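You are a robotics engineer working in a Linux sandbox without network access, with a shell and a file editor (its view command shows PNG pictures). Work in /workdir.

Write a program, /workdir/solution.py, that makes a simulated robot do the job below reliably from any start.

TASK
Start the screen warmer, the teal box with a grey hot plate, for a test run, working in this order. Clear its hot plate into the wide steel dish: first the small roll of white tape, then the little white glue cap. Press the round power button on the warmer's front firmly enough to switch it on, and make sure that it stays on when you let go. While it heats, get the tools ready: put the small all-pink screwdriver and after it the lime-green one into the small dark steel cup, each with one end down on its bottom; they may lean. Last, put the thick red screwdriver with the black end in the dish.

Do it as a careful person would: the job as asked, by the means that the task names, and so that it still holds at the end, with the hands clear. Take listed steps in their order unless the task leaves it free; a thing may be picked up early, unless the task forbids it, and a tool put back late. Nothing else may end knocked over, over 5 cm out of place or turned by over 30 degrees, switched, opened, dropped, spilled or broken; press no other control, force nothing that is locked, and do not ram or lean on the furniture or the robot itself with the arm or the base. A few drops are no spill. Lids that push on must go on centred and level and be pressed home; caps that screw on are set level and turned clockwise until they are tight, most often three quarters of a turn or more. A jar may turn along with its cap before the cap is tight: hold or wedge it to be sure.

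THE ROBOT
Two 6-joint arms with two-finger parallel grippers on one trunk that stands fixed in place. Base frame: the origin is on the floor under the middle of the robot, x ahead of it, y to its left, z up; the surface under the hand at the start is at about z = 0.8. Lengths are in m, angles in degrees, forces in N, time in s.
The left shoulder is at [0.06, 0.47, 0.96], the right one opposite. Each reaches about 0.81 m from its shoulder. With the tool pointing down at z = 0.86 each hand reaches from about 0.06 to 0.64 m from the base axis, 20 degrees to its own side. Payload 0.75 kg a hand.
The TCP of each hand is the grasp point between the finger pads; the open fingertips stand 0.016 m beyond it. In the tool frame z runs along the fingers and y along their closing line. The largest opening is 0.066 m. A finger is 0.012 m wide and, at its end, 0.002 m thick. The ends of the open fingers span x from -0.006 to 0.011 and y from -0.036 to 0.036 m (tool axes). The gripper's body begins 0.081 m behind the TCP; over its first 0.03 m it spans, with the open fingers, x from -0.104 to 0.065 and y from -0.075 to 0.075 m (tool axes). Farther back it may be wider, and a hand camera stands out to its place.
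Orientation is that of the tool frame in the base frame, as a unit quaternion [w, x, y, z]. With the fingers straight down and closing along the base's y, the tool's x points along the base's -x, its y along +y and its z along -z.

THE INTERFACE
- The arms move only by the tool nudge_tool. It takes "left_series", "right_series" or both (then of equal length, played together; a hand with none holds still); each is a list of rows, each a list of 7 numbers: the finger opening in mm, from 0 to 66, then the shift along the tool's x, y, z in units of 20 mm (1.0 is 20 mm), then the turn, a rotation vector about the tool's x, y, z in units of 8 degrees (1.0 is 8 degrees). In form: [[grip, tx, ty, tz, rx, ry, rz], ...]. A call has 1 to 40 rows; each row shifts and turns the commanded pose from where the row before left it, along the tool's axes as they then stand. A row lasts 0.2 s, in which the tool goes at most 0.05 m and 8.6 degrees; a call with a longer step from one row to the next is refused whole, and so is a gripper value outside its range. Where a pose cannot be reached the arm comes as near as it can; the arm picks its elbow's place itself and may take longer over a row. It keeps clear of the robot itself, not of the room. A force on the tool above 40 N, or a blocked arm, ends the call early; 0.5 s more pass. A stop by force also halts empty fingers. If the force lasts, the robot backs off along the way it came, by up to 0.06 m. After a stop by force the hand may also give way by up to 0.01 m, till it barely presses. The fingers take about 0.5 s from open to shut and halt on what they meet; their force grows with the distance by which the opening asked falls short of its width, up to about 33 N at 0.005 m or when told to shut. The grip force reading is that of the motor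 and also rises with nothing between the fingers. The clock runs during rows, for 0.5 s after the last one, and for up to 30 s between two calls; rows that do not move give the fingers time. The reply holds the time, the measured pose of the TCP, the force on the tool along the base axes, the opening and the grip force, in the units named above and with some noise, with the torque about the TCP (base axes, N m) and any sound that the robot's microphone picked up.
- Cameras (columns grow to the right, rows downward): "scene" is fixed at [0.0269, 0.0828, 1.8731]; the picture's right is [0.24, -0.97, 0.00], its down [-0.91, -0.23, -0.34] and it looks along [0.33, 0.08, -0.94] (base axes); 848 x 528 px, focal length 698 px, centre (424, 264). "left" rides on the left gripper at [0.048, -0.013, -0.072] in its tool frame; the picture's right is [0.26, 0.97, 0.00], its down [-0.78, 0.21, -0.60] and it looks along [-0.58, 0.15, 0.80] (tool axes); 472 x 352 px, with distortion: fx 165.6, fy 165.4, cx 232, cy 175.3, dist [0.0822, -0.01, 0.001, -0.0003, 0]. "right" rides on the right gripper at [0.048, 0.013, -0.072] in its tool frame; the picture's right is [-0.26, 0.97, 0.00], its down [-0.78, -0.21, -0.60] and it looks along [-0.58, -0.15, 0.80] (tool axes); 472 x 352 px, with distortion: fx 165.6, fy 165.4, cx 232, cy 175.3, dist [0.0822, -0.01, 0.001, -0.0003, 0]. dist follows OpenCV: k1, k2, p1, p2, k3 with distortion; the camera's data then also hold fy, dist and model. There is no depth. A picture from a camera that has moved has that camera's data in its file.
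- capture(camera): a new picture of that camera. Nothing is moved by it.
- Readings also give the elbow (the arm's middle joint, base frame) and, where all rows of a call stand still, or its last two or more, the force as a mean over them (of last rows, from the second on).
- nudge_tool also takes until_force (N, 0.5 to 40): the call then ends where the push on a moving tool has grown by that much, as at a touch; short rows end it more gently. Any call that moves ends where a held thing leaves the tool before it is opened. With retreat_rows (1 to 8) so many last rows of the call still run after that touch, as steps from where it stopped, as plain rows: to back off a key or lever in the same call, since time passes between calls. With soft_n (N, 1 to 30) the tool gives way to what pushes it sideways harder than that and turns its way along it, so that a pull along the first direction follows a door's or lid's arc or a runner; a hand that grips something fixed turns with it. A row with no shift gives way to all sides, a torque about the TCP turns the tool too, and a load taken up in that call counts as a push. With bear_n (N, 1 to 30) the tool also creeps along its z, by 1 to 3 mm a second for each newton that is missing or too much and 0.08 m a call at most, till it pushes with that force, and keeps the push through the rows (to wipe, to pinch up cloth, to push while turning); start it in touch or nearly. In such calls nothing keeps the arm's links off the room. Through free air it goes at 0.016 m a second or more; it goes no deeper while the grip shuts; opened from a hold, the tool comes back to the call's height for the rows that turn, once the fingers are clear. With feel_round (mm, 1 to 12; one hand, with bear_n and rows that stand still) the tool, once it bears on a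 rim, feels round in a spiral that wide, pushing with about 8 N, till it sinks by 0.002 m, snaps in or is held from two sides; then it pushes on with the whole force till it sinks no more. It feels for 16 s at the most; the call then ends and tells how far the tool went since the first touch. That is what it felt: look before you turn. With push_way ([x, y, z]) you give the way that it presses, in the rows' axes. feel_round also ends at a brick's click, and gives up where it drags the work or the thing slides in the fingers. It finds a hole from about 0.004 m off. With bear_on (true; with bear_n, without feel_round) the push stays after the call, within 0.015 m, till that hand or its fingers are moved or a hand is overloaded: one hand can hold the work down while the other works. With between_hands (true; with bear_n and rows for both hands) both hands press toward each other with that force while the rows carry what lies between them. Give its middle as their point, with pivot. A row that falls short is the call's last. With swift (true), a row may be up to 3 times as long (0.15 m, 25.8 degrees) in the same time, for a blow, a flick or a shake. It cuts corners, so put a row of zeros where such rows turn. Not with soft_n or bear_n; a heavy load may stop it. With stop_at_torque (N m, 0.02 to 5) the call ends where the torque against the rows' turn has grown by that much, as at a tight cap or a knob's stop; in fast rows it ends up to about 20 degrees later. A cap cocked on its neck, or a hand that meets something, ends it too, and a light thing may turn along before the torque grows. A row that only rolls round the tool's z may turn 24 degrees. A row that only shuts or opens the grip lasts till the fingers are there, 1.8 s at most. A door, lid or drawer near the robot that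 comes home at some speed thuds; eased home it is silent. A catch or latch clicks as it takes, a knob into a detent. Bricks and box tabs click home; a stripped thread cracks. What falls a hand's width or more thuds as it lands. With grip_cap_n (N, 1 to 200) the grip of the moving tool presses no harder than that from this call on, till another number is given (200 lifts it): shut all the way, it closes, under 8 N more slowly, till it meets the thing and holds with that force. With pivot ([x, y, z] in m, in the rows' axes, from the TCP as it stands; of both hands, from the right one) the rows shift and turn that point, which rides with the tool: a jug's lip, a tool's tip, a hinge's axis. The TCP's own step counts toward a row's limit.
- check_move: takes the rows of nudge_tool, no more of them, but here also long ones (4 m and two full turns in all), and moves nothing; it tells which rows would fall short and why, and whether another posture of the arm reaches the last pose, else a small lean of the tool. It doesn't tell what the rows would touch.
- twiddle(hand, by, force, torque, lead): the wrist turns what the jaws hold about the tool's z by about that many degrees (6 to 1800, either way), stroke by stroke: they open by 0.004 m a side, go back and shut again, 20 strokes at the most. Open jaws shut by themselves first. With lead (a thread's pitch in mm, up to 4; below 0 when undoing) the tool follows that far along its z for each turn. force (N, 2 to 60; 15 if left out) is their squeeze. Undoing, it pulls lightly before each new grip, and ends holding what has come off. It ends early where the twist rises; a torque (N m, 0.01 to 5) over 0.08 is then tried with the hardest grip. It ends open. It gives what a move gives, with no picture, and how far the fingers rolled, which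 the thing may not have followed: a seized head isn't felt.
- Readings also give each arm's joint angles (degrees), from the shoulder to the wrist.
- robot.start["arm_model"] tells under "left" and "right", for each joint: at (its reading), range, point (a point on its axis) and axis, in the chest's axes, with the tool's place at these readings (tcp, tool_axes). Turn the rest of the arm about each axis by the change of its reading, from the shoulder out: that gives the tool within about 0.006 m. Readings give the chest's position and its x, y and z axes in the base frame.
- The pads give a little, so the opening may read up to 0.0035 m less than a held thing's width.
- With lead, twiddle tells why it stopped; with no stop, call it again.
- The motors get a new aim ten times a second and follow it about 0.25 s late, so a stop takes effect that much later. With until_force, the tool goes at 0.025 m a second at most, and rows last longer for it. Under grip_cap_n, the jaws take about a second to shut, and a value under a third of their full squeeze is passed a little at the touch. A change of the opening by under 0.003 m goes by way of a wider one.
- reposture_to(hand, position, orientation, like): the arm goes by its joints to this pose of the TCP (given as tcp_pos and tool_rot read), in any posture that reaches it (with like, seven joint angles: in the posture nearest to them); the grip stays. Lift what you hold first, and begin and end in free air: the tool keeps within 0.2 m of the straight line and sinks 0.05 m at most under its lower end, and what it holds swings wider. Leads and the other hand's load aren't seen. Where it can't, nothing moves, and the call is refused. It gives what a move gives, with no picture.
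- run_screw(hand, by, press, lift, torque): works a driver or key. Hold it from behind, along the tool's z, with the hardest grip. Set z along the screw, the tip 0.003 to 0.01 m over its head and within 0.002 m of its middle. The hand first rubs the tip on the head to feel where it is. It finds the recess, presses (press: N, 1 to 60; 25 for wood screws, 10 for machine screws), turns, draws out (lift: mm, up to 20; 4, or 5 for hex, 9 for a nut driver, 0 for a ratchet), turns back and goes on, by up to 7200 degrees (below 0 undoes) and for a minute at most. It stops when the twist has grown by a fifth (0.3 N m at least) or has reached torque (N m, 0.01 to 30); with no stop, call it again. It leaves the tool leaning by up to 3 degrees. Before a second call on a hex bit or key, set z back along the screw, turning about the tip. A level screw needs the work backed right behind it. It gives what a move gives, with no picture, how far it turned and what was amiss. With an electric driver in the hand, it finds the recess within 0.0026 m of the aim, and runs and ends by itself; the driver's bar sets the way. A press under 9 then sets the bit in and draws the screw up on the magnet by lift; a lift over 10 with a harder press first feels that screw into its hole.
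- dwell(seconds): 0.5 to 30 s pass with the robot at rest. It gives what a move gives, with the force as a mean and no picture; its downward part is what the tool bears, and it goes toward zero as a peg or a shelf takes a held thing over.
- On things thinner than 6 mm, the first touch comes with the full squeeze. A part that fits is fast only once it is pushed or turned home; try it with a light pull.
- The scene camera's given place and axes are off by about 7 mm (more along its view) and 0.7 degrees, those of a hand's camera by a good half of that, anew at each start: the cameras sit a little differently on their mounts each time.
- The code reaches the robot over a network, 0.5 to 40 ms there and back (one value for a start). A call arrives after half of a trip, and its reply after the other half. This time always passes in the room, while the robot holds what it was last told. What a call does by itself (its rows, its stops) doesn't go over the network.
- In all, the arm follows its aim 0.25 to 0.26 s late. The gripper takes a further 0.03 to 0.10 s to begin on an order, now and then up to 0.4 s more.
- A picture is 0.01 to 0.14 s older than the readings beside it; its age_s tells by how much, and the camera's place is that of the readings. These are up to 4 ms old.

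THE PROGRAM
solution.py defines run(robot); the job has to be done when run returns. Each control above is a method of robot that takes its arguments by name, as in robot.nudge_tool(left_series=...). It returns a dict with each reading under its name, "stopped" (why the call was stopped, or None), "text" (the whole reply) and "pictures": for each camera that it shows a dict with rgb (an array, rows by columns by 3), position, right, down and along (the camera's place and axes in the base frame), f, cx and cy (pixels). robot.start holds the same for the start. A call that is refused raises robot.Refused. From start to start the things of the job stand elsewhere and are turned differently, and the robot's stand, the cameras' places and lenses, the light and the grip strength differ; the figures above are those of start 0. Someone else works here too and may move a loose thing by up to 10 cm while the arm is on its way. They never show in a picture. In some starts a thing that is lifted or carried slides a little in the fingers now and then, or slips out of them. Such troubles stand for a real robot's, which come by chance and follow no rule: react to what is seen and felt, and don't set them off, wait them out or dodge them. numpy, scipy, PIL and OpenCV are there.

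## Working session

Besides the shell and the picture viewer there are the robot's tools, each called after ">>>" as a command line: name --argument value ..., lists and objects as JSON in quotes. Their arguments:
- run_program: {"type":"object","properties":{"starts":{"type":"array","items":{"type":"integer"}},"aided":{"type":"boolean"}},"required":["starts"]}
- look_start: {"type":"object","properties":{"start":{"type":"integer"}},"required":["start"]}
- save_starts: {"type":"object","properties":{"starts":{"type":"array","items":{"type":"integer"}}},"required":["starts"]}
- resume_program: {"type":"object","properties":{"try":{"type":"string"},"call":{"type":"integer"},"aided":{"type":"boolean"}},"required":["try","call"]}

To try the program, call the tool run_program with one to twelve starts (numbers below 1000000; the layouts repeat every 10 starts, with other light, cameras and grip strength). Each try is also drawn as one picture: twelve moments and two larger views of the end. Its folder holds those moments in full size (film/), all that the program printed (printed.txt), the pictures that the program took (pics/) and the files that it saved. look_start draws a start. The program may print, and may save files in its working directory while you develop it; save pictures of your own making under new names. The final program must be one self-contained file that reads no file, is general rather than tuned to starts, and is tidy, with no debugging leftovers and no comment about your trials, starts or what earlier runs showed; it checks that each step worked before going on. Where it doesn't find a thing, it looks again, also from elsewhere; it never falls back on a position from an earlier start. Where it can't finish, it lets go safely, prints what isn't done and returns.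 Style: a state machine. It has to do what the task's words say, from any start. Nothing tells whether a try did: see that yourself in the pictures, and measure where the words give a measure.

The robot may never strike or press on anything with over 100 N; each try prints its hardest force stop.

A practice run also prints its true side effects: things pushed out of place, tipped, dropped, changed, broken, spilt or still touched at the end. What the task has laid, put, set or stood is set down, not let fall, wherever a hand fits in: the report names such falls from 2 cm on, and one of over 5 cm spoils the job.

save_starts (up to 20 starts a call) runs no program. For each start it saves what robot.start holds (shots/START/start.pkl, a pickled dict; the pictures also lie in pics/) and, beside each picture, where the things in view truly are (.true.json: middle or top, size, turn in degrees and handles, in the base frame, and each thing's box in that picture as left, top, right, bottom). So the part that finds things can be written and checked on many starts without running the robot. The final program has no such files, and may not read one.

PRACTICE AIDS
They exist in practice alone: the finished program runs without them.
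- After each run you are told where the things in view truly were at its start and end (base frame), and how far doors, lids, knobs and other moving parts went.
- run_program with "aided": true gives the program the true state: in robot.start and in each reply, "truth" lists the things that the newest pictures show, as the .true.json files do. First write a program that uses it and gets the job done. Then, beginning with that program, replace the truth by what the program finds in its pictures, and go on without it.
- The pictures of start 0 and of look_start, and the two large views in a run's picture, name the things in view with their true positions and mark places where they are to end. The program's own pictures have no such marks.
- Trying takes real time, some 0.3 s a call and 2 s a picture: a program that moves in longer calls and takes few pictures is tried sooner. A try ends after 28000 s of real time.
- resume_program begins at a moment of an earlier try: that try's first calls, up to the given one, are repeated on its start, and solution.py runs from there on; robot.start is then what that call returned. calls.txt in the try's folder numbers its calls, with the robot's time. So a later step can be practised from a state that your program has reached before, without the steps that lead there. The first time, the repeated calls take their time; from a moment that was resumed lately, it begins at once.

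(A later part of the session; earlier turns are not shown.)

```bash
cd /workdir && wc -l dev/src/*.py && cat dev/build.sh && cat dev/inject2.py
```

```text
    58 dev/src/01_head.py
   192 dev/src/02_geom.py
   113 dev/src/03_view.py
   197 dev/src/04_calib.py
   228 dev/src/05_arm.py
   277 dev/src/06_shapes.py
   417 dev/src/07_see.py
   367 dev/src/08_plan.py
   215 dev/src/09_scout.py
   268 dev/src/10_job.py
  2332 total
#!/bin/bash
# usage: build.sh final | build.sh dev [experiment.py]
cd /workdir
if [ "$1" = final ]; then cat dev/src/*.py | grep -v -E '^\s*(dbg\(|dbg_match\(|_STASH\.)' > solution.py
else cat dev/src/*.py $2 dev/rec.py > solution.py; fi
python3 -m py_compile solution.py && wc -l solution.py


# ---- experiment: the program's belief is shifted, as if things had been moved while the arm was on its way
_INJ={}
def _inject(job,kind,shape):
    if not _INJ:
        r=_INJ['r']=np.random.default_rng(int(abs(job.rig.robot.start['pictures']['scene']['position'][0])*1e6))
        ev=[('plan',t) for t in (TAPE,CAP,PINK,GREEN,RED)]; ev=[ev[i] for i in r.choice(5,3,replace=False)]
        ev+=[(k,t) for k,t in zip(('carry','put'),[(TAPE,CAP,PINK,GREEN,RED)[i] for i in r.choice(5,2,replace=False)])]
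        _INJ['ev']=ev; dbg('INJECT plan',[(k,t.name) for k,t in ev])
    key=(kind,job.errand.thing)
    if key not in _INJ['ev']: return
    _INJ['ev'].remove(key); r=_INJ['r']; B=job.bench; P=B.poses[shape]
    for _ in range(200):
        d=level(r.uniform(0,2*np.pi))*r.choice([r.uniform(0.012,0.04),r.uniform(0.04,0.1)])
        if shape is DISH and np.linalg.norm((P[:3,3]+d-(0.06,0.47,0))[:2])>0.725: continue
        if isinstance(shape,Vessel) or B.holder_at(P[:3,3]+d) is B.holder_at(P[:3,3]): break
    if isinstance(shape,Vessel): B.note(shape,shifted(P,d),1.0)
    else: B.poses[shape]=make_pose(P[:3,3]+d,rotation(r.uniform(-25,25)*DEG*UP*shape.slender)@P[:3,:3])
    dbg('INJECT',kind,shape.name,d/MM)
def _wrap(name,which):
    f=getattr(Job,name)
    def g(self):
        _inject(self,name,getattr(self.errand,which)); return f(self)
    setattr(Job,name,g)
_wrap('plan','thing'); _wrap('carry','vessel'); _wrap('put','vessel')
```

```bash
cd /workdir && cat dev/src/10_job.py
```

```text
# ----------------------------------------------------------------------------- the job

Errand = collections.namedtuple("Errand", "words thing vessel")
ERRANDS = (
    Errand("put the tape roll in the dish", TAPE, DISH),
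    Errand("put the glue cap in the dish", CAP, DISH),
    Errand("switch the warmer on", BUTTON, None),
    Errand("put the pink screwdriver in the cup", PINK, CUP),
    Errand("put the lime-green screwdriver in the cup", GREEN, CUP),
    Errand("put the red screwdriver in the dish", RED, DISH),
)
SWITCHING = ERRANDS[2]
MOST_SETBACKS = 10


class State(enum.Enum):
    SURVEY = enum.auto()
    NEXT = enum.auto()
    FIND = enum.auto()
    PICK = enum.auto()
    CARRY = enum.auto()
    PUT = enum.auto()
    CHECK = enum.auto()
    PRESS = enum.auto()
    REVIEW = enum.auto()
    RECOVER = enum.auto()
    PUT_BACK = enum.auto()
    FINISH = enum.auto()
    DONE = enum.auto()


class Job:
    """The state machine. Each state is a method of the same name that gives the next one."""

    def __init__(self, robot):
        self.rig = Rig(robot)
        self.scout = Scout(self.rig)
        self.bench = self.scout.bench
        self.surveyed = False
        self.done = set()
        self.errand = ERRANDS[0]
        self.setbacks = collections.Counter()
        self.tried = collections.Counter()
        self.transfer = None

    @property
    def arm(self):
        return self.scout.arm

    def undone(self):
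        return [errand for errand in ERRANDS if errand not in self.done]

    def run(self):
        state = State.SURVEY
        while state is not State.DONE and self.setbacks[self.errand] < MOST_SETBACKS + 5:
            dbg('=====', state.name, self.errand.thing.name)
            try:
                state = getattr(self, state.name.lower())()
            except (Setback, self.rig.robot.Refused) as trouble:
                print(f"Setback while trying to {self.errand.words}: {trouble}")
                dbg('SETBACK', trouble)
                self.setbacks[self.errand] += 1
                state = State.RECOVER
        undone = "; ".join(errand.words for errand in self.undone())
        print(f"Not done: {undone}." if undone else "The job is done.")

    def survey(self):
        self.scout.survey()
        self.surveyed = True
        return State.NEXT

    def next(self):
        """Takes up the first errand that is not done."""
        self.errand = (self.undone() or [self.errand])[0]
        if self.setbacks[self.errand] >= MOST_SETBACKS:
            return State.FINISH
        if not self.surveyed:
            return State.SURVEY
        if not self.undone():
            return State.REVIEW
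        self.scout.refresh()
        return State.PRESS if self.errand is SWITCHING else State.FIND

    def find(self):
        """Locates the thing, its vessel, and what may be in the hand's way."""
        _, thing, vessel = self.errand
        self.scout.require(WARMER, DISH, vessel, *{CAP} - {thing})
        self.scout.find(thing)
        self.bench.settle(thing)
        return State.CHECK if self.bench.rests_in(thing, vessel) else State.PICK

    def plan(self):
        """The easiest transfer that either arm can make; a way not yet tried is preferred."""
        _, thing, vessel = self.errand
        transfers = {
            (thing, planner, flip): Transfer(planner, thing, vessel, flip)
            for planner in self.scout.planners.values() if planner.reaches(thing)
            for flip in (0, 1)
        }
        costs = {way: transfer.plan() for way, transfer in transfers.items()}
        dbg('plans', np.round(list(costs.values()), 2))
        ways = [way for way, cost in costs.items() if cost < MOST_COST]
        if not ways:
            self.bench.doubted.add(thing)
            raise Setback(f"no hand can take the {thing.name} to the {vessel.name}")
        way = min(ways, key=lambda way: costs[way] + 0.2 * self.tried[way] ** 2)
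        self.tried[way] += 1
        return transfers[way]

    def pick(self):
        """Closes in on the thing under the hand camera's eye, grips it and lifts it."""
        thing = self.errand.thing
        transfer = self.transfer = self.plan()
        dbg('grasp', transfer.grasp / (MM, DEG, DEG), 'place', transfer.placement / (MM, MM, DEG, DEG, DEG))
        arm = transfer.planner.arm
        self.scout.travel(arm, backed(transfer.grasp_pose(), HOVER))
        arm.set_grip(transfer.opening(GRASP_GAP))
        for distance in (HOVER, 0.4 * HOVER):
            arm.steer(backed(transfer.grasp_pose(), distance), tries=1)
            if not self.bench.follow(thing, self.scout.look()):
                raise Setback(f"the {thing.name} is no longer where it was")
        grasp = transfer.grasp_pose()
        if arm.steer(backed(grasp, 0.2 * HOVER), 0.025) > 5 * MM or arm.touch_down(grasp) > 7 * MM:
            raise Setback(f"the fingers met something above the {thing.name}")
        arm.set_grip(0.0, grip_cap_n=25 if thing.slender else 15)
        dbg('gripped', arm.opening, transfer.opening(0), arm.reading('grip_force'))
        if not 0.55 * transfer.opening(0) < arm.opening < transfer.opening(4 * MM):
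            self.bench.doubted.add(thing)
            raise Setback(f"the fingers missed the {thing.name}")
        held = transfer.held(arm.pose[None], transfer.grasp[None])[0]
        held[1, 3] = 0
        arm.load = Load(thing, held, arm.pose)
        del self.bench.poses[thing]
        arm.rise(0.035)
        return State.CARRY

    def carry(self):
        self.scout.check_load()
        self.scout.confirm(self.errand.vessel)
        return State.PUT

    def put(self):
        """Lowers the load onto the vessel's bottom and lets go of it there."""
        arm, transfer, (_, thing, vessel) = self.arm, self.transfer, self.errand
        for _ in range(3):
            cost = transfer.replan(arm.load.pose)
            dbg('replan', round(cost, 2), transfer.placement / (MM, MM, DEG, DEG, DEG))
            if cost > MOST_COST:
                raise Setback(f"there is no room for the {thing.name} in the {vessel.name}")
            self.scout.travel(arm, transfer.stops(arm.load.pose)[3])
            slid = self.scout.check_load()
            if slid < 8 * MM and transfer.placing_cost(arm.load.pose) < cost + 0.5:
                break
        if self.bench.gone(vessel, self.scout.look()):
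            raise Setback(f"the {vessel.name} is no longer where it was")
        bottom, low, high, mouth, _, away = transfer.stops(arm.load.pose)
        for stop in (mouth, high, low):
            if arm.steer(stop, 0.03) > 7 * MM:
                raise Setback(f"the {thing.name} met something on its way down")
        arm.touch_down(bottom)
        self.release(away[:3, 3] - bottom[:3, 3])
        return State.CHECK

    def release(self, way_out):
        """Lets go of the load, gently lest a finger flick its neighbour, and draws back."""
        arm, load = self.arm, self.arm.load
        self.bench.poses[load.shape] = arm.pose @ load.pose
        self.bench.doubted.add(load.shape)
        _STASH.append((load.shape.name, arm.pose @ load.pose, -1, []))
        arm.load = None
        for gap in (RELEASE_GAP / 2, RELEASE_GAP):
            arm.set_grip(self.transfer.opening(gap))
        arm.shift(way_out, 0.03)

    def verify(self, vessel, expected):
        """Looks into the vessel; of these errands, those whose things rest in it are done."""
        seen = self.scout.take_stock(vessel, [errand.thing for errand in expected])
        self.done -= set(expected)
        self.done |= {errand for errand in expected if errand.thing in seen}

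    def check(self):
        """Makes sure that the thing is in its vessel, and that the earlier ones still are."""
        vessel = self.errand.vessel
        expected = [e for e in ERRANDS if e.vessel is vessel and e in {self.errand, *self.done}]
        self.verify(vessel, expected)
        for errand in expected:
            if errand not in self.done:
                raise Setback(f"the {errand.thing.name} is not seen resting in the {vessel.name}")
        return State.NEXT

    def push(self, button):
        """Presses the button in short steps until it clicks, and then right home."""
        arm, inward = self.arm, -button[:3, 2]
        touch, cost = self.scout.planners[arm].press(button)
        if cost > MOST_COST:
            raise Setback("no finger can get at the power button")
        self.scout.travel(arm, shifted(touch, -0.03 * inward))
        arm.set_grip(0.0, grip_cap_n=10)
        for distance in (0.016, 0.006):
            arm.steer(shifted(touch, -distance * inward), 0.03)
        for _ in range(8):
            error = difference(touch, arm.pose)[:3]
            arm.shift((error - inward * (error @ inward)) / 2 + 1.5 * MM * inward)
            dbg('push', difference(arm.pose, touch)[:3] / MM, arm.reading('force'))
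            if "click" in str(self.rig.readings.get("heard")):
                break
        arm.shift(3.5 * MM * inward)
        dbg('push home', difference(arm.pose, touch)[:3] / MM, arm.reading('force'))
        arm.shift(-0.035 * inward)

    def press(self):
        """Switches the warmer on, unless its display shows that it is on already."""
        self.scout.require(WARMER)
        button, view = self.scout.find_button()
        if not display_lit(button, view):
            self.done.discard(SWITCHING)
            viewpoint = self.arm.pose
            self.push(button)
            self.scout.travel(self.arm, viewpoint)
            self.arm.set_grip(FULL_OPENING)
            self.rig.pause(2)
            if not display_lit(button, self.scout.look()):
                raise Setback("the warmer did not stay on")
        self.done.add(SWITCHING)
        return State.NEXT

    def review(self):
        """Makes sure that what was done before the last errand still holds."""
        self.verify(CUP, [errand for errand in ERRANDS if errand.vessel is CUP])
        self.press()
        if self.undone():
            raise Setback("an earlier step no longer holds")
        return State.FINISH

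    def recover(self):
        """Takes stock of what the hand holds, and gets it clear."""
        arm = self.arm
        self.rig.pause(1)
        if arm.load and not arm.holds():
            self.bench.poses[arm.load.shape] = pose = arm.pose @ arm.load.pose
            pose[2, 3] = self.bench.ground(pose[None, :3, 3])[0] + arm.load.shape.radius
            self.bench.doubted.add(arm.load.shape)
            arm.load = None
        if not arm.load:
            arm.set_grip(max(arm.grip, arm.opening + RELEASE_GAP * (arm.grip == 0)))
            arm.shift(0.015 * unit(UP - arm.pose[:3, 2]))
            arm.rise(0.04)
            return State.NEXT
        arm.load.setbacks += 1
        arm.rise(0.04)
        retry = arm.load.setbacks == 1 and self.setbacks[self.errand] < MOST_SETBACKS
        return State.CARRY if retry and self.bench.knows(self.errand.vessel) else State.PUT_BACK

    def put_back(self):
        """Sets the load down where it was taken from."""
        arm = self.arm
        self.scout.travel(arm, shifted(arm.load.taken_at, 0.04 * UP))
        arm.touch_down(shifted(arm.load.taken_at, MM * UP))
        self.release(0.04 * unit(UP - arm.pose[:3, 2]))
        return State.NEXT

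    def finish(self):
        self.scout.park()
        return State.DONE


def run(robot):
    Job(robot).run()
```

```bash
cd /workdir && cat dev/src/07_see.py
```

```text
# -------------------------------------------------------------------------- perception

# The share of a shape's least merit that will do where the thing is bound to be.
LEEWAY = 0.63


@functools.lru_cache(maxsize=64)
def cue_image(view, cue, blur):
    """A view's edges, as doubled angles with a length up to 1, or its likeness to a colour."""
    if blur:
        image = cv2.GaussianBlur(cue_image(view, cue, 0), None, blur)
        return image * np.float32(np.hypot(1, blur / 2)) if cue == "edge" else image
    image = cv2.GaussianBlur(view.rgb.astype(np.float32) / 255, None, 0.6)
    if cue == "edge":
        image = np.sqrt(image + 0.02)
        dx, dy = (cv2.Sobel(image, -1, *order, scale=1 / 8) for order in ((1, 0), (0, 1)))
        xx, yy, xy = (np.mean(p, axis=2) * view.clear for p in (dx * dx, dy * dy, dx * dy))
        scale = 0.6 * (xx + yy) + cv2.GaussianBlur(xx + yy, None, 2) + 0.004**2
        return cv2.GaussianBlur(np.dstack([yy - xx, -2 * xy]) / scale[..., None], None, 0.5)
    grey = cv2.cvtColor(image, cv2.COLOR_RGB2GRAY)
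    if cue == "around":
        return cv2.resize(ndimage.percentile_filter(grey[1::3, 1::3], 78, 11), grey.shape[::-1])
    if cue == "gleam":
        excess = grey / (cue_image(view, "around", 0) + 0.01) - 1
        return cue_image(view, "white", 0) * np.clip(excess / 0.1, 0, 1)
    hsv = cv2.split(cv2.cvtColor(image, cv2.COLOR_RGB2HSV))
    hsv = (np.where(hsv[0] > 270, hsv[0] - 360, hsv[0]), *hsv[1:])
    likeness = view.clear
    for values, (low, high), softness in zip(hsv, COLOURS[cue], (10, 0.15, 0.1)):
        inside = np.minimum(values - low, high - values) / softness
        likeness = likeness * np.clip(inside + 0.5, 0, 1)
    return likeness


def evidence(shape, poses, view, blur):
    """For each pose: the agreement of edges and of colours, and the share of each in view."""
    camera = np.einsum("ni,nij->nj", view.position - poses[:, :3, 3], poses[:, :3, :3])
    if shape.round:
        spin = rotation(heading_of(camera)[:, None] * UP)
        poses = make_pose(poses[:, :3, 3], poses[:, :3, :3] @ spin)
        camera = np.einsum("ni,nij->nj", camera, spin)
    blur = blur / np.median(view.pixel_size(poses[:, :3, 3]))
    blur = 0 if blur < 0.7 else min(2 ** round(np.log2(blur)), 8)
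    sums = np.zeros((3, 2, len(poses)))
    for cue, marks in shape.marks.items():
        points, values, *normals = marks.transpose(1, 0, 2)
        facing = np.maximum(*(camera @ n.T - np.sum(n * points, axis=1) for n in normals)) > 0
        if cue == "gleam":
            facing &= poses[:, 2, :3] @ normals[0].T > 0.5
        pixels = view.project(carry(poses, points))
        seen = facing * lookup(view.clear, pixels)
        found = lookup(cue_image(view, cue, blur), pixels)
        if cue == "gleam":
            # Nothing can outshine a glare, so there the outline has to do.
            seen *= lookup(cue_image(view, "around", 0), pixels) < 0.9
        if cue == "edge":
            run = view.project(carry(poses, points + 0.5 * MM * values)) - pixels
            x, y = run[..., 0], run[..., 1]
            found = (found[..., 0] * (x * x - y * y) + found[..., 1] * 2 * x * y)
            found, weight = found / (x * x + y * y + 1e-9), np.ones(len(points))
        else:
            found, weight = found * values[:, 0], np.maximum(values[:, 0], 0)
        sums[:, int(cue != "edge")] += np.sum(found * seen, 1), seen @ weight, facing @ weight
    return sums[:2] / np.maximum(sums[2], 1)


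def weigh(shape, poses, views, blur=0.0):
    """The evidence of all views together; nearer views count for more."""
    total = np.zeros((2, 2, len(poses)))
    for view in views:
        pixels = view.project(poses[:, :3, 3])
        margin = shape.size / view.pixel_size(poses[:, :3, 3])
        size = np.array(view.clear.shape[::-1]) / 2
        shown = np.flatnonzero(np.max(np.abs(pixels - size) - size, axis=1) < margin.clip(0, 200))
        for first in range(0, len(shown), 500):
            some = shown[first : first + 500]
            weight = MM / np.maximum(view.pixel_size(poses[some, :3, 3]), 0.7 * MM)
            total[..., some] += evidence(shape, poses[some], view, blur) * weight
    return total


def merit(shape, poses, views, blur=0.0):
    """The mean agreement, toned down where little of the thing is seen.

    In sharp pictures a colour counts only as far as the outline bears it out.
    """
    agreement, seen = weigh(shape, poses, views, blur)
    seen += min(0.05 + 0.1 * len(views), 0.4)
    outline = agreement[0] / seen[0]
    if len(shape.marks) == 1:
        return outline
    return np.minimum(agreement.sum(axis=0) / seen.sum(axis=0), 1.0 if blur else 2 * outline)


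def refine(shape, pose, views, freedom, stiffness=0.004):
    """The pose near this one that fits the views best.

    Each row of the freedom is a change of pose of about the size that is to be expected.
    """
    shares, spread = np.zeros(len(freedom)), 1.0
    for blur in (min(2.5 * MM, shape.radius / 4), 1.0 * MM, 0.0):
        def score(trials):
            poses = nudged(pose, trials @ freedom)
            return merit(shape, poses, views, blur) - stiffness * np.sum(trials**2, axis=1)

        shares, best = maximise(score, shares, spread, rounds=5, count=64)
        spread *= 0.45
    return nudged(pose, shares @ freedom), best


def resting(shape, places, heading, lean):
    """Poses in which the shape's lower end is at these places and just touches down."""
    axes = axis_axes(heading, lean)
    middle = places + axes[..., 2] * np.sign(axes[..., 2:, 2].round(6)) * shape.length / 2
    middle[..., 2] = places[..., 2] + shape.depth_below(lean)
    return make_pose(middle, axes)


def showing_colour(shape, poses, views):
    """Those of the poses at which some view shows the shape's main colour."""
    if shape.colour is None:
        return poses
    points = carry(poses, shape.probe[None])[:, 0]
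    likeness = [view.sample(cue_image(view, shape.colour, 1), points) for view in views]
    return poses[np.max(likeness, axis=0) > 0.3]


def best_match(shape, seeds, views, freedom, tries=4):
    """Refines the most promising seeds; gives the best pose and its merit."""
    if not len(seeds):
        return None, 0.0
    blur = 1.2 * MM if shape is CAP else max(2.5 * MM, shape.radius / 25)
    merits = merit(shape, seeds, views, blur)
    matches = []
    for _ in range(tries):
        seed = seeds[np.argmax(merits)]
        matches.append(refine(shape, seed, views, freedom(shape, seed)))
        apart = np.linalg.norm(seeds[:, :3, 3] - seed[:3, 3], axis=1) / shape.size
        turned = np.linalg.norm(seeds[:, :3, 2] - seed[:3, 2], axis=1)
        merits[apart + turned < 0.6] = -1
    return max(matches, key=lambda match: match[1])


def match_load(shape, tool, held, view):
    """The pose of a held thing in the tool frame, where it has plainly slid or swivelled.

    One view says little about the pose, so the old one stands unless it is clearly worse.
    """
    freedom = np.zeros((5, 6))
    freedom[:3, :3] = tool[:3, :3].T * [[3 * MM], [MM], [2 * MM]]
    freedom[3:, 3:] = tool[:3, 1:3].T * [[3 * DEG], [DEG]]
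    old, old_merit = refine(shape, tool @ held, [view], freedom / 2)
    slide, swivel = grid(span(0.3 * shape.length, 4 * MM), span(80 * DEG, 8 * DEG))
    swivel = rotation(swivel[:, None] * (0, 1, 0))
    seeds = tool @ make_pose(TIP - swivel @ TIP, swivel) @ held
    seeds = shifted(seeds, slide[:, None] * seeds[:, :3, 2])
    new, new_merit = best_match(shape, seeds, [view], lambda *_: freedom, tries=3)
    # A pose that hides behind the fingers fits easily; it has to explain more as well.
    shown = evidence(shape, np.array([old, new]), view, 0)[0].sum(axis=0)
    dbg('load', shape.name, round(old_merit, 2), round(new_merit, 2), shown, difference(np.linalg.inv(tool) @ new, held) / ([MM] * 3 + [DEG] * 3), view.index)
    _STASH.append((shape.name, tool @ held, -2, [view.index]))
    if new_merit > max(old_merit + 0.12, 0.42) and shown[1] > 1.2 * shown[0]:
        dbg('SLID')
        return np.linalg.inv(tool) @ new
    return held


class Bench:
    """Where the things were last seen, and what room they leave."""

    LOW, HIGH = np.array([0.15, -0.85]), np.array([0.85, 0.95])

    def __init__(self):
        self.table = NOMINAL_TABLE_Z
        self.poses = {}
        self.doubted = set()
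        self.first_view = None

    def knows(self, shape):
        return shape in self.poses and shape not in self.doubted

    def middle(self, shape):
        return self.poses[shape][:3, 3]

    def close_to(self, shape, pose):
        return np.linalg.norm(pose[:3, 3] - self.middle(shape)) < 0.3 * shape.length

    def local(self, shape, points):
        return (points - self.middle(shape)) @ self.poses[shape][:3, :3]

    def over(self, holder, points):
        """Tells which points are above the warmer or within a vessel's rim."""
        if holder not in self.poses:
            return np.zeros(points.shape[:-1], bool)
        flat = self.local(holder, points)[..., :2]
        if holder is WARMER:
            return np.all(np.abs(flat) < WARMER.PLATE[:2], axis=-1)
        return np.linalg.norm(flat, axis=-1) < holder.radius

    def holders(self):
        return [holder for holder in (WARMER, DISH, CUP) if holder in self.poses]

    def holder_at(self, place):
        """The warmer or vessel that a thing at this place rests in, or None for the table."""
        return next((holder for holder in self.holders() if self.over(holder, place)), None)

    def ground(self, points):
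        """The height of what a thing would rest on at these places."""
        height = np.full(points.shape[:-1], self.table)
        for holder in self.holders():
            height[self.over(holder, points)] = self.middle(holder)[2] + holder.floor
        return height

    def distance(self, points, shapes):
        """For each set of points, its least distance from these shapes, up to 0.1 m."""
        nearest = np.full(points.shape[:-2], 0.1)
        for shape in shapes:
            size = np.hypot(shape.radius, shape.length / 2)
            offset = points - self.middle(shape)
            near = np.einsum("...i,...i", offset, offset) < (size + 0.05) ** 2
            distance = np.full(near.shape, 0.1)
            distance[near] = shape.distance(self.local(shape, points[near]))
            nearest = np.minimum(nearest, distance.min(axis=-1))
        return nearest

    def seeds(self, shape, holder, upright, centre, reach):
        """Batches of poses in which the shape might rest there, near the centre if given."""
        step = 10 * MM if shape is WARMER else 2 * MM if shape is CAP else 4 * MM
        low, high = self.LOW, self.HIGH
        if centre is not None:
            low, high = centre[:2] - reach, centre[:2] + reach
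        places = Sheet(low, high, self.table, step).points()
        if isinstance(shape, Solid):
            places[:, 2] = self.ground(places)
            places = places[self.over(holder, places) if holder else places[:, 2] == self.table]
        headings, leans = [0.0], [0.0]
        if shape is WARMER:
            headings = np.arange(90, 270, 6) * DEG
        elif not upright:
            headings = np.arange(0, 360, 10 if shape.slender else 24) * DEG
            leans = [90 * DEG if shape.slender else shape.lying]
            if shape.slender and isinstance(holder, Vessel):
                leans = holder.leans
        for heading, lean in itertools.product(headings, leans):
            yield resting(shape, places, heading, lean)

    @staticmethod
    def freedom(shape, pose, view=None):
        """The ways in which a resting thing may differ from the pose that stands for it.

        Given a single view, they are only those that it shows well.
        """
        shifts, turns = np.diag([3 * MM, 3 * MM, 2.5 * MM]), []
        if view is not None:
            shifts = 3 * MM * np.linalg.svd([view.position - pose[:3, 3]])[2][1:]
        leaning = lean_of(pose) > 5 * DEG
        if leaning or shape is WARMER:
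            turns.append((4 if shape is WARMER or shape.slender else 12) * DEG * UP)
        if leaning and view is None:
            turns.append(4 * DEG * unit(np.cross(UP, pose[:3, 2])))
        return block_diag(shifts, np.reshape(turns, (-1, 3)))

    def unhidden(self, shape, holder, views):
        """The views with those bodies masked that would hide the shape where it rests."""
        if isinstance(shape, Vessel):
            others = [thing for thing in self.contents(shape) if thing.slender]
        elif isinstance(holder, Vessel):
            return [v.without(holder.near_wall(self.poses[holder], v.position)) for v in views]
        elif holder or shape is WARMER:
            return views
        else:
            others = self.holders()
        bodies = [carry(self.poses[other], other.hull) for other in others]
        return [view.without(bodies) for view in views]

    def newly_there(self, poses, views):
        """Drops the poses at which the scene camera sees no change since the start."""
        points = poses[:, :3, 3]
        for view in views:
            if view.camera == "scene":
                change = cv2.blur(cv2.absdiff(view.rgb, self.first_view.rgb), (3, 3)).max(axis=2)
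                seen = view.sample(view.clear * self.first_view.clear, points) > 0.9
                return poses[~seen | (view.sample(change, points) > 20)]
        return poses

    def match_on(self, shape, holder, views, centre=None, reach=0.0):
        """The best pose of the shape on this ground, and its merit.

        A small thing on its side fits more by chance, and has to fit better for that.
        """
        clear, matches = self.unhidden(shape, holder, views), []
        small = shape in (TAPE, CAP)
        for upright in (True, False) if small else (not shape.slender,):
            batches = self.seeds(shape, holder, upright, centre, reach)
            seeds = np.concatenate([showing_colour(shape, batch, clear) for batch in batches])
            if small and holder is None:
                seeds = self.newly_there(seeds, views)
            if isinstance(holder, Vessel):
                room = holder.room_inside(self.local(holder, carry(seeds, shape.spine)))
                seeds = seeds[room.min(axis=1) > 0]
            pose, quality = best_match(shape, seeds, clear, self.freedom)
            matches.append((pose, quality - 0.1 * (small and not upright)))
        dbg_match(shape, holder, matches, views)
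        return max(matches, key=lambda match: match[1])

    def match_in_place(self, shape, views):
        """The best pose of the shape close to where it was last seen, and its merit."""
        pose = self.poses[shape]
        freedom = self.freedom(shape, pose, views[0] if len(views) == 1 else None)
        views = self.unhidden(shape, self.holder_at(pose[:3, 3]), views)
        return refine(shape, pose, views, freedom)

    def match(self, shape, views, centre=None, reach=0.13, elsewhere=True):
        """A pose of the shape that fits the views, or else the best there is, and its merit.

        A loose thing is looked for on the same ground as the centre, and only then elsewhere.
        The place where it was last seen is favoured, unless that is in doubt.
        """
        expected, others = None, []
        if isinstance(shape, Solid):
            expected = None if centre is None else self.holder_at(centre)
            others = [h for h in (None, *self.holders()) if elsewhere and h is not expected]
        matches = [self.match_on(shape, expected, views, centre, reach)]
        if self.knows(shape):
            matches.append(self.match_in_place(shape, views))
            dbg('in place', shape.name, round(matches[1][1], 2), (matches[1][0] - self.poses[shape])[:3, 3] / MM)
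            matches = [
                (pose, quality + 0.05 * self.close_to(shape, pose))
                for pose, quality in matches if pose is not None
            ]
        if centre is None or max(match[1] for match in matches) < shape.least_merit:
            matches += [self.match_on(shape, holder, views, centre, reach) for holder in others]
        return max(matches, key=lambda match: match[1])

    def contents(self, holder):
        things = [shape for shape in self.poses if isinstance(shape, Solid)]
        return [thing for thing in things if self.holder_at(self.middle(thing)) is holder]

    def settle(self, thing):
        """Brings a thing to rest on the ground, whose height is better known than its own."""
        pose, place = self.poses[thing], self.middle(thing).copy()
        lean = thing.lying if thing.slender or lean_of(pose) > 45 * DEG else 0.0
        place[2] = self.ground(place[None])[0] + thing.depth_below(lean)
        if pose[2, 3] < place[2] + 6 * MM and not isinstance(self.holder_at(place), Vessel):
            self.poses[thing] = make_pose(place, axis_axes(heading_of(pose[:3, 2]), lean))

    def note(self, shape, pose, quality, leeway=1.0):
        """Takes the pose over if it is good enough, and else doubts the old one.

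        A vessel takes its contents along.
        """
        if quality < leeway * shape.least_merit:
            self.doubted.add(shape)
            return False
        self.doubted.discard(shape)
        for thing in self.contents(shape):
            shift = (pose[:3, 3] - self.middle(shape)) * (1, 1, 0)
            self.poses[thing] = shifted(self.poses[thing], shift)
        self.poses[shape] = pose
        return True

    def update(self, shape, views, centre=None, reach=0.13):
        """Notes where the shape is if the views show it well enough; tells whether they do."""
        return self.note(shape, *self.match(shape, views, centre, reach))

    def seen_in(self, thing, vessel, views, leeway=1.0):
        """Notes how the thing lies in the vessel; tells whether it is seen to rest there."""
        match = self.match(thing, views, self.middle(vessel), vessel.radius, elsewhere=False)
        return self.note(thing, *match, leeway) and self.rests_in(thing, vessel)

    def follow(self, shape, view):
        """Brings the shape's place up to date; tells whether the view shows it still there.

        The cap gets some leeway, as a single view shows little of it on a glaring plate.
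        """
        pose, quality = self.match_in_place(shape, [view])
        dbg('follow', shape.name, round(quality, 2), (pose - self.poses[shape])[:3, 3] / MM, view.index)
        _STASH.append((shape.name, pose, quality, [view.index]))
        return self.note(shape, pose, quality, LEEWAY if shape is CAP else 1.0)

    def gone(self, shape, view):
        """Tells whether the view has the shape's place in plain sight, without the shape."""
        pose = self.poses[shape]
        clear = self.unhidden(shape, self.holder_at(pose[:3, 3]), [view])[0]
        if evidence(shape, pose[None], clear, 0)[1, 0, 0] < 0.6:
            return False
        quality = self.match_in_place(shape, [view])[1]
        dbg('gone?', shape.name, round(quality, 2), view.index)
        return quality < 0.85 * shape.least_merit

    def rests_in(self, thing, vessel):
        """Tells whether the thing is within the vessel, with its lowest part on the bottom."""
        skin = self.local(vessel, carry(self.poses[thing], thing.skin))
        lowest = skin[np.argmin(skin[:, 2])]
        return np.hypot(*lowest[:2]) < vessel.radius and lowest[2] < vessel.floor + 10 * MM

    def match_button(self, views):
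        """The button's pose on the warmer's front, and its merit."""
        warmer = self.poses[WARMER]
        places = np.column_stack(grid(
            WARMER.BODY[0] + Button.STANDOFF, span(0.1, 2 * MM), span(0.026, 2 * MM)
        ))
        seeds = warmer @ make_pose(places, axis_axes(0.0, 90 * DEG))
        freedom = np.hstack([seeds[0, :3, :3].T, np.zeros((3, 3))]) * [[2 * MM], [2 * MM], [MM]]
        return best_match(BUTTON, seeds, views, lambda *_: freedom)


def display_lit(button, view):
    """Tells whether bright digits show in the display that lies beside the button."""
    points = carry(button, Button.DISPLAY)
    seen = view.sample(view.clear, points) > 0.9
    if seen.mean() < 0.6:
        raise Setback("the warmer's display is hidden")
    brightness = view.sample(view.rgb, points)[seen].max(axis=1).astype(float)
    dbg('display', np.percentile(brightness, [10, 50, 90, 95]), view.index)
    dark, bright = np.percentile(brightness, (10, 90))
    return bright > dark + 70
```

```bash
cd /workdir && cat dev/src/09_scout.py dev/src/01_head.py
```

```text
# ---------------------------------------------------------------------------- scouting

# Stations, as in Arm.station. The tour shows the bench with the wrist in many postures.
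PARKING = (65, 0.24, 0.28, 0, 0)
TOUR = (
    (25, 0.30, 0.28, 0, 0),
    (15, 0.38, 0.24, -50, 10),
    (-10, 0.30, 0.32, 45, -10),
    (-25, 0.42, 0.23, -90, 0),
    (-30, 0.40, 0.23, -150, 0),
    (-40, 0.36, 0.25, 60, 15),
    (-45, 0.52, 0.22, 0, 25),
    (-55, 0.42, 0.23, -45, -15),
)
# Pairs of directions, in degrees from the robot's own, from which a place is looked at.
SIGHTS = ((-50, 50), (-100, 5), (-5, 100))
TEXTURED_AREA = np.array([[0.2, -0.8], [1.1, 1.0]])


class Scout:
    """Leads the hands about the bench and keeps track of the things with the cameras."""

    def __init__(self, rig):
        self.rig = rig
        self.bench = Bench()
        self.planners = {arm: Planner(arm, self.bench) for arm in rig.arms.values()}
        self.arm = rig.arms["right"]

    def move(self, arm, goal):
        far = np.linalg.norm(difference(goal, arm.pose)[:2]) > 0.2
        arm.swing(self.planners[arm].route(goal, high=far and not arm.load))
        dbg('moved', arm.side, goal[:3, 3], difference(goal, arm.pose) / ([MM] * 3 + [DEG] * 3))

    def park(self, but=None):
        """Takes the arms out of the scene camera's sight and out of each other's way."""
        for arm in sorted(self.planners, key=lambda arm: arm is not self.arm):
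            station = arm.station(*PARKING)
            if arm is not but and np.linalg.norm(difference(station, arm.pose)[:3]) > 0.05:
                self.move(arm, station)

    def travel(self, arm, goal):
        """Makes this arm the working one, and takes its hand to the goal."""
        self.park(but=arm)
        self.arm = arm
        self.move(arm, goal)

    def look(self, camera=None):
        """A view, by default from the working hand, with the load masked as well."""
        view, load = self.rig.look(camera or self.arm.side), self.arm.load
        if load:
            view.hide(carry(self.arm.pose @ load.pose, load.shape.hull), margin=4)
        return view

    def overview(self):
        self.park()
        return self.look("scene")

    def tour(self):
        views = []
        for arm in reversed(self.planners):
            for station in TOUR:
                self.travel(arm, arm.station(*station))
                views.append(self.look())
        return views

    def survey(self):
        """Calibrates the robot and notes where the things are."""
        bench = self.bench
        for arm in self.planners:
            arm.fold()
        bench.first_view = self.overview()
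        views = [bench.first_view, *self.tour()]
        self.rig.calibration.fit(views, TEXTURED_AREA)
        bench.table = self.rig.calibration.table - 2 * MM
        holders = [WARMER, DISH, CUP]
        for shape in holders + [PINK, GREEN, RED]:
            pose, _ = bench.match(shape, views[:1])
            if pose is None or not bench.update(shape, views, pose[:3, 3], 0.3 * shape.length):
                bench.update(shape, views)
        bottoms = [bench.middle(s)[2] - s.length / 2 for s in holders if s in bench.poses]
        bench.table = np.median(bottoms + [bench.table])
        dbg('table', bench.table, self.rig.calibration.table)
        if WARMER in bench.poses:
            views = self.scan_plate()
            for shape in (TAPE, CAP):
                bench.note(shape, *bench.match_on(shape, WARMER, views))

    def go_and_look(self, target, distance, turn, slant):
        """A view of the target from the robot's side, or from so far round and so aslant."""
        options = []
        for arm in sorted(self.planners, key=lambda arm: arm is not self.arm):
            sight = tool_axes(heading_of(target - arm.chain.shoulder) + turn, slant)[:, 2]
            options.append((*self.planners[arm].viewpoint(target, distance, sight), arm))
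            if arm.load or options[-1][1] < 0.8:
                break
        pose, cost, arm = min(options, key=lambda option: option[1])
        dbg('viewpoint', arm.side, round(cost, 2), pose[:3, 3], pose[:3, 2])
        if cost > MOST_COST:
            raise Setback("no hand can get near enough to look")
        self.travel(arm, pose)
        if not arm.load and arm.grip < FULL_OPENING:
            arm.set_grip(FULL_OPENING)
        return self.look()

    def inspect(self, target, shape, turns):
        """Close views from several sides of a place where the shape may be."""
        return [self.go_and_look(target, 0.13 + shape.size, t * DEG, 33 * DEG) for t in turns]

    def scan_plate(self):
        """Close views of the hot plate's four quarters; its glare differs in each."""
        quarters = WARMER.PLATE * [(0.5, -0.5, 1), (0.5, 0.5, 1), (-0.5, 0.5, 1), (-0.5, -0.5, 1)]
        places, turns = carry(self.bench.poses[WARMER], quarters), (-50, -20, 20, 50)
        return [self.go_and_look(p, 0.16, t * DEG, 30 * DEG) for p, t in zip(places, turns)]

    def leads(self, shape):
        """Poses at which the shape may be, from ever wider searches."""
        bench = self.bench
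        yield bench.poses.get(shape)
        if shape in (TAPE, CAP) and WARMER in bench.poses:
            yield bench.match_on(shape, WARMER, self.scan_plate())[0]
        centre = bench.middle(shape) if shape in bench.poses else None
        views = [self.overview()]
        for wider in (False, True):
            views += self.tour() if wider else []
            pose, quality = bench.match(shape, views, None if wider else centre, reach=0.3)
            if quality > 0.7 * shape.least_merit:
                yield pose

    def find(self, shape):
        """Locates the shape, looking farther afield if need be; gives the close views of it."""
        sights = itertools.cycle(SIGHTS)
        for pose in self.leads(shape):
            views = []
            while pose is not None and len(views) < 4:
                place = pose[:3, 3]
                views += self.inspect(place, shape, next(sights))
                pose, quality = self.bench.match(shape, [*views, self.look("scene")], place)
                if quality >= shape.least_merit and np.linalg.norm(pose[:3, 3] - place) < 0.025:
                    break
            if views and self.bench.note(shape, pose, quality):
                return views
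        raise Setback(f"the {shape.name} is not to be seen")

    def take_stock(self, vessel, things):
        """Those of the things that are seen to rest in the vessel, from one side or another.

        They were set down there, so in the end a poorer match will do for one partly hidden.
        """
        bench, views, missing = self.bench, self.find(vessel), list(things)
        for turns, leeway in zip(((), *SIGHTS[1:]), (1.0, 1.0, LEEWAY)):
            views += self.inspect(bench.middle(vessel), vessel, turns) if missing else []
            missing = [t for t in missing if not bench.seen_in(t, vessel, views, leeway)]
            dbg('CHECK missing', [t.name for t in missing])
        return set(things) - set(missing)

    def require(self, *shapes):
        """Finds those of the shapes whose places are unknown or in doubt."""
        for shape in shapes:
            if not self.bench.knows(shape):
                self.find(shape)

    def confirm(self, vessel):
        """Makes sure from close by where a vessel stands, and how its contents lie."""
        bench, moved = self.bench, False
        for _ in range(3):
            place = bench.middle(vessel)
            view = self.go_and_look(place, 0.13 + vessel.radius, 0.0, 30 * DEG)
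            views = [view, self.look("scene")]
            if bench.follow(vessel, view):
                for thing in bench.contents(vessel) if moved else ():
                    bench.seen_in(thing, vessel, views)
                return
            moved = bench.update(vessel, views, place)
            if not moved:
                break
        bench.doubted.add(vessel)
        raise Setback(f"the {vessel.name} is no longer where it was")

    def refresh(self):
        """Looks from above for things that have left their places."""
        bench, view = self.bench, self.look("scene")
        stowed = bench.contents(DISH) + bench.contents(CUP)
        for shape in (WARMER, DISH, CUP, PINK, GREEN, RED):
            if shape in bench.poses and shape not in stowed and bench.gone(shape, view):
                bench.update(shape, [view], bench.middle(shape))

    def find_button(self):
        """The button's pose, and a view of the warmer's front."""
        warmer = self.bench.poses[WARMER]
        front = carry(warmer, WARMER.BODY[:1, None] * np.eye(3)[:1])[0]
        turn = heading_of(-warmer[:3, 0]) - heading_of(front - self.arm.chain.shoulder)
        views = [self.go_and_look(front, 0.16, turn, 55 * DEG)]
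        button, _ = self.bench.match_button(views)
        between = carry(button, Button.DISPLAY.mean(axis=0, keepdims=True) / 2)[0]
        turn = heading_of(-warmer[:3, 0]) - heading_of(between - self.arm.chain.shoulder)
        views.append(self.go_and_look(between, 0.12, turn, 55 * DEG))
        button, quality = self.bench.match_button(views)
        dbg('button', quality, button[:3, 3], [v.index for v in views])
        _STASH.append((BUTTON.name, button, quality, [v.index for v in views]))
        if quality < BUTTON.least_merit:
            raise Setback("the power button is not to be seen")
        return button, views[-1]

    def check_load(self):
        """Makes sure that the hand still has its load; gives how far that has slid in it."""
        arm, load = self.arm, self.arm.load
        if not arm.holds():
            raise Setback(f"the {load.shape.name} slipped out of the fingers")
        if load.shape is CAP:
            return 0.0  # The fingers hide too much of it to tell.
        before = carry(load.pose, load.shape.hull)
        load.pose = match_load(load.shape, arm.pose, load.pose, self.rig.look(arm.side))
        return np.linalg.norm(carry(load.pose, load.shape.hull) - before, axis=1).max()


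"""Starts the screen warmer for a test run and gets the tools ready.

The robot first calibrates its arms and cameras from pictures of the bench. A state
machine then takes the steps in their order: each step looks for what it needs, plans
the reach, acts, and checks the outcome in new pictures before the next one begins.

Lengths are in m and angles in radians, unless a name or a comment says otherwise.
Poses are 4 x 4 matrices in the base frame.
"""

import collections
import copy
import enum
import functools
import itertools
from dataclasses import dataclass

import cv2
import numpy as np
from scipy import ndimage, sparse
from scipy.linalg import block_diag
from scipy.sparse.csgraph import connected_components
from scipy.spatial.distance import cdist
from scipy.spatial.transform import Rotation

MM = 0.001
DEG = np.pi / 180
UP = np.array([0.0, 0.0, 1.0])
SIDES = ("left", "right")

NOMINAL_TABLE_Z = 0.8
ROW_TIME = 0.2
FINGERTIP = 0.016
TIP = np.array([4 * MM, 0, FINGERTIP])
HAND_CAMERA = np.array([0.048, 0, -0.072])
FULL_OPENING = 0.066
# With a straighter elbow than this, the joints' friction reads as a large force on the tool.
EASY_BEND = 42 * DEG
# A finger's cross-sections: tool z, extent along tool x, thickness outward from the pad.
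FINGER_SECTIONS = (
    (FINGERTIP, (0.000, 0.008), 0.002),
    (-0.025, (-0.019, 0.015), 0.018),
    (-0.046, (-0.028, 0.026), 0.024),
    (-0.078, (-0.025, 0.019), 0.024),
)
# The rest of the hand as boxes in the tool frame: rail, camera, bracket and wrist.
HAND_BOXES = (
    ((-0.023, 0.020), (-0.076, 0.076), (-0.100, -0.078)),
    ((0.045, 0.066), (-0.028, 0.028), (-0.095, -0.072)),
    ((-0.115, -0.070), (-0.025, 0.025), (-0.135, -0.095)),
    ((-0.040, 0.040), (-0.040, 0.040), (-0.220, -0.100)),
)


class Setback(Exception):
    """A step did not work out this time; it may be tried again."""
```

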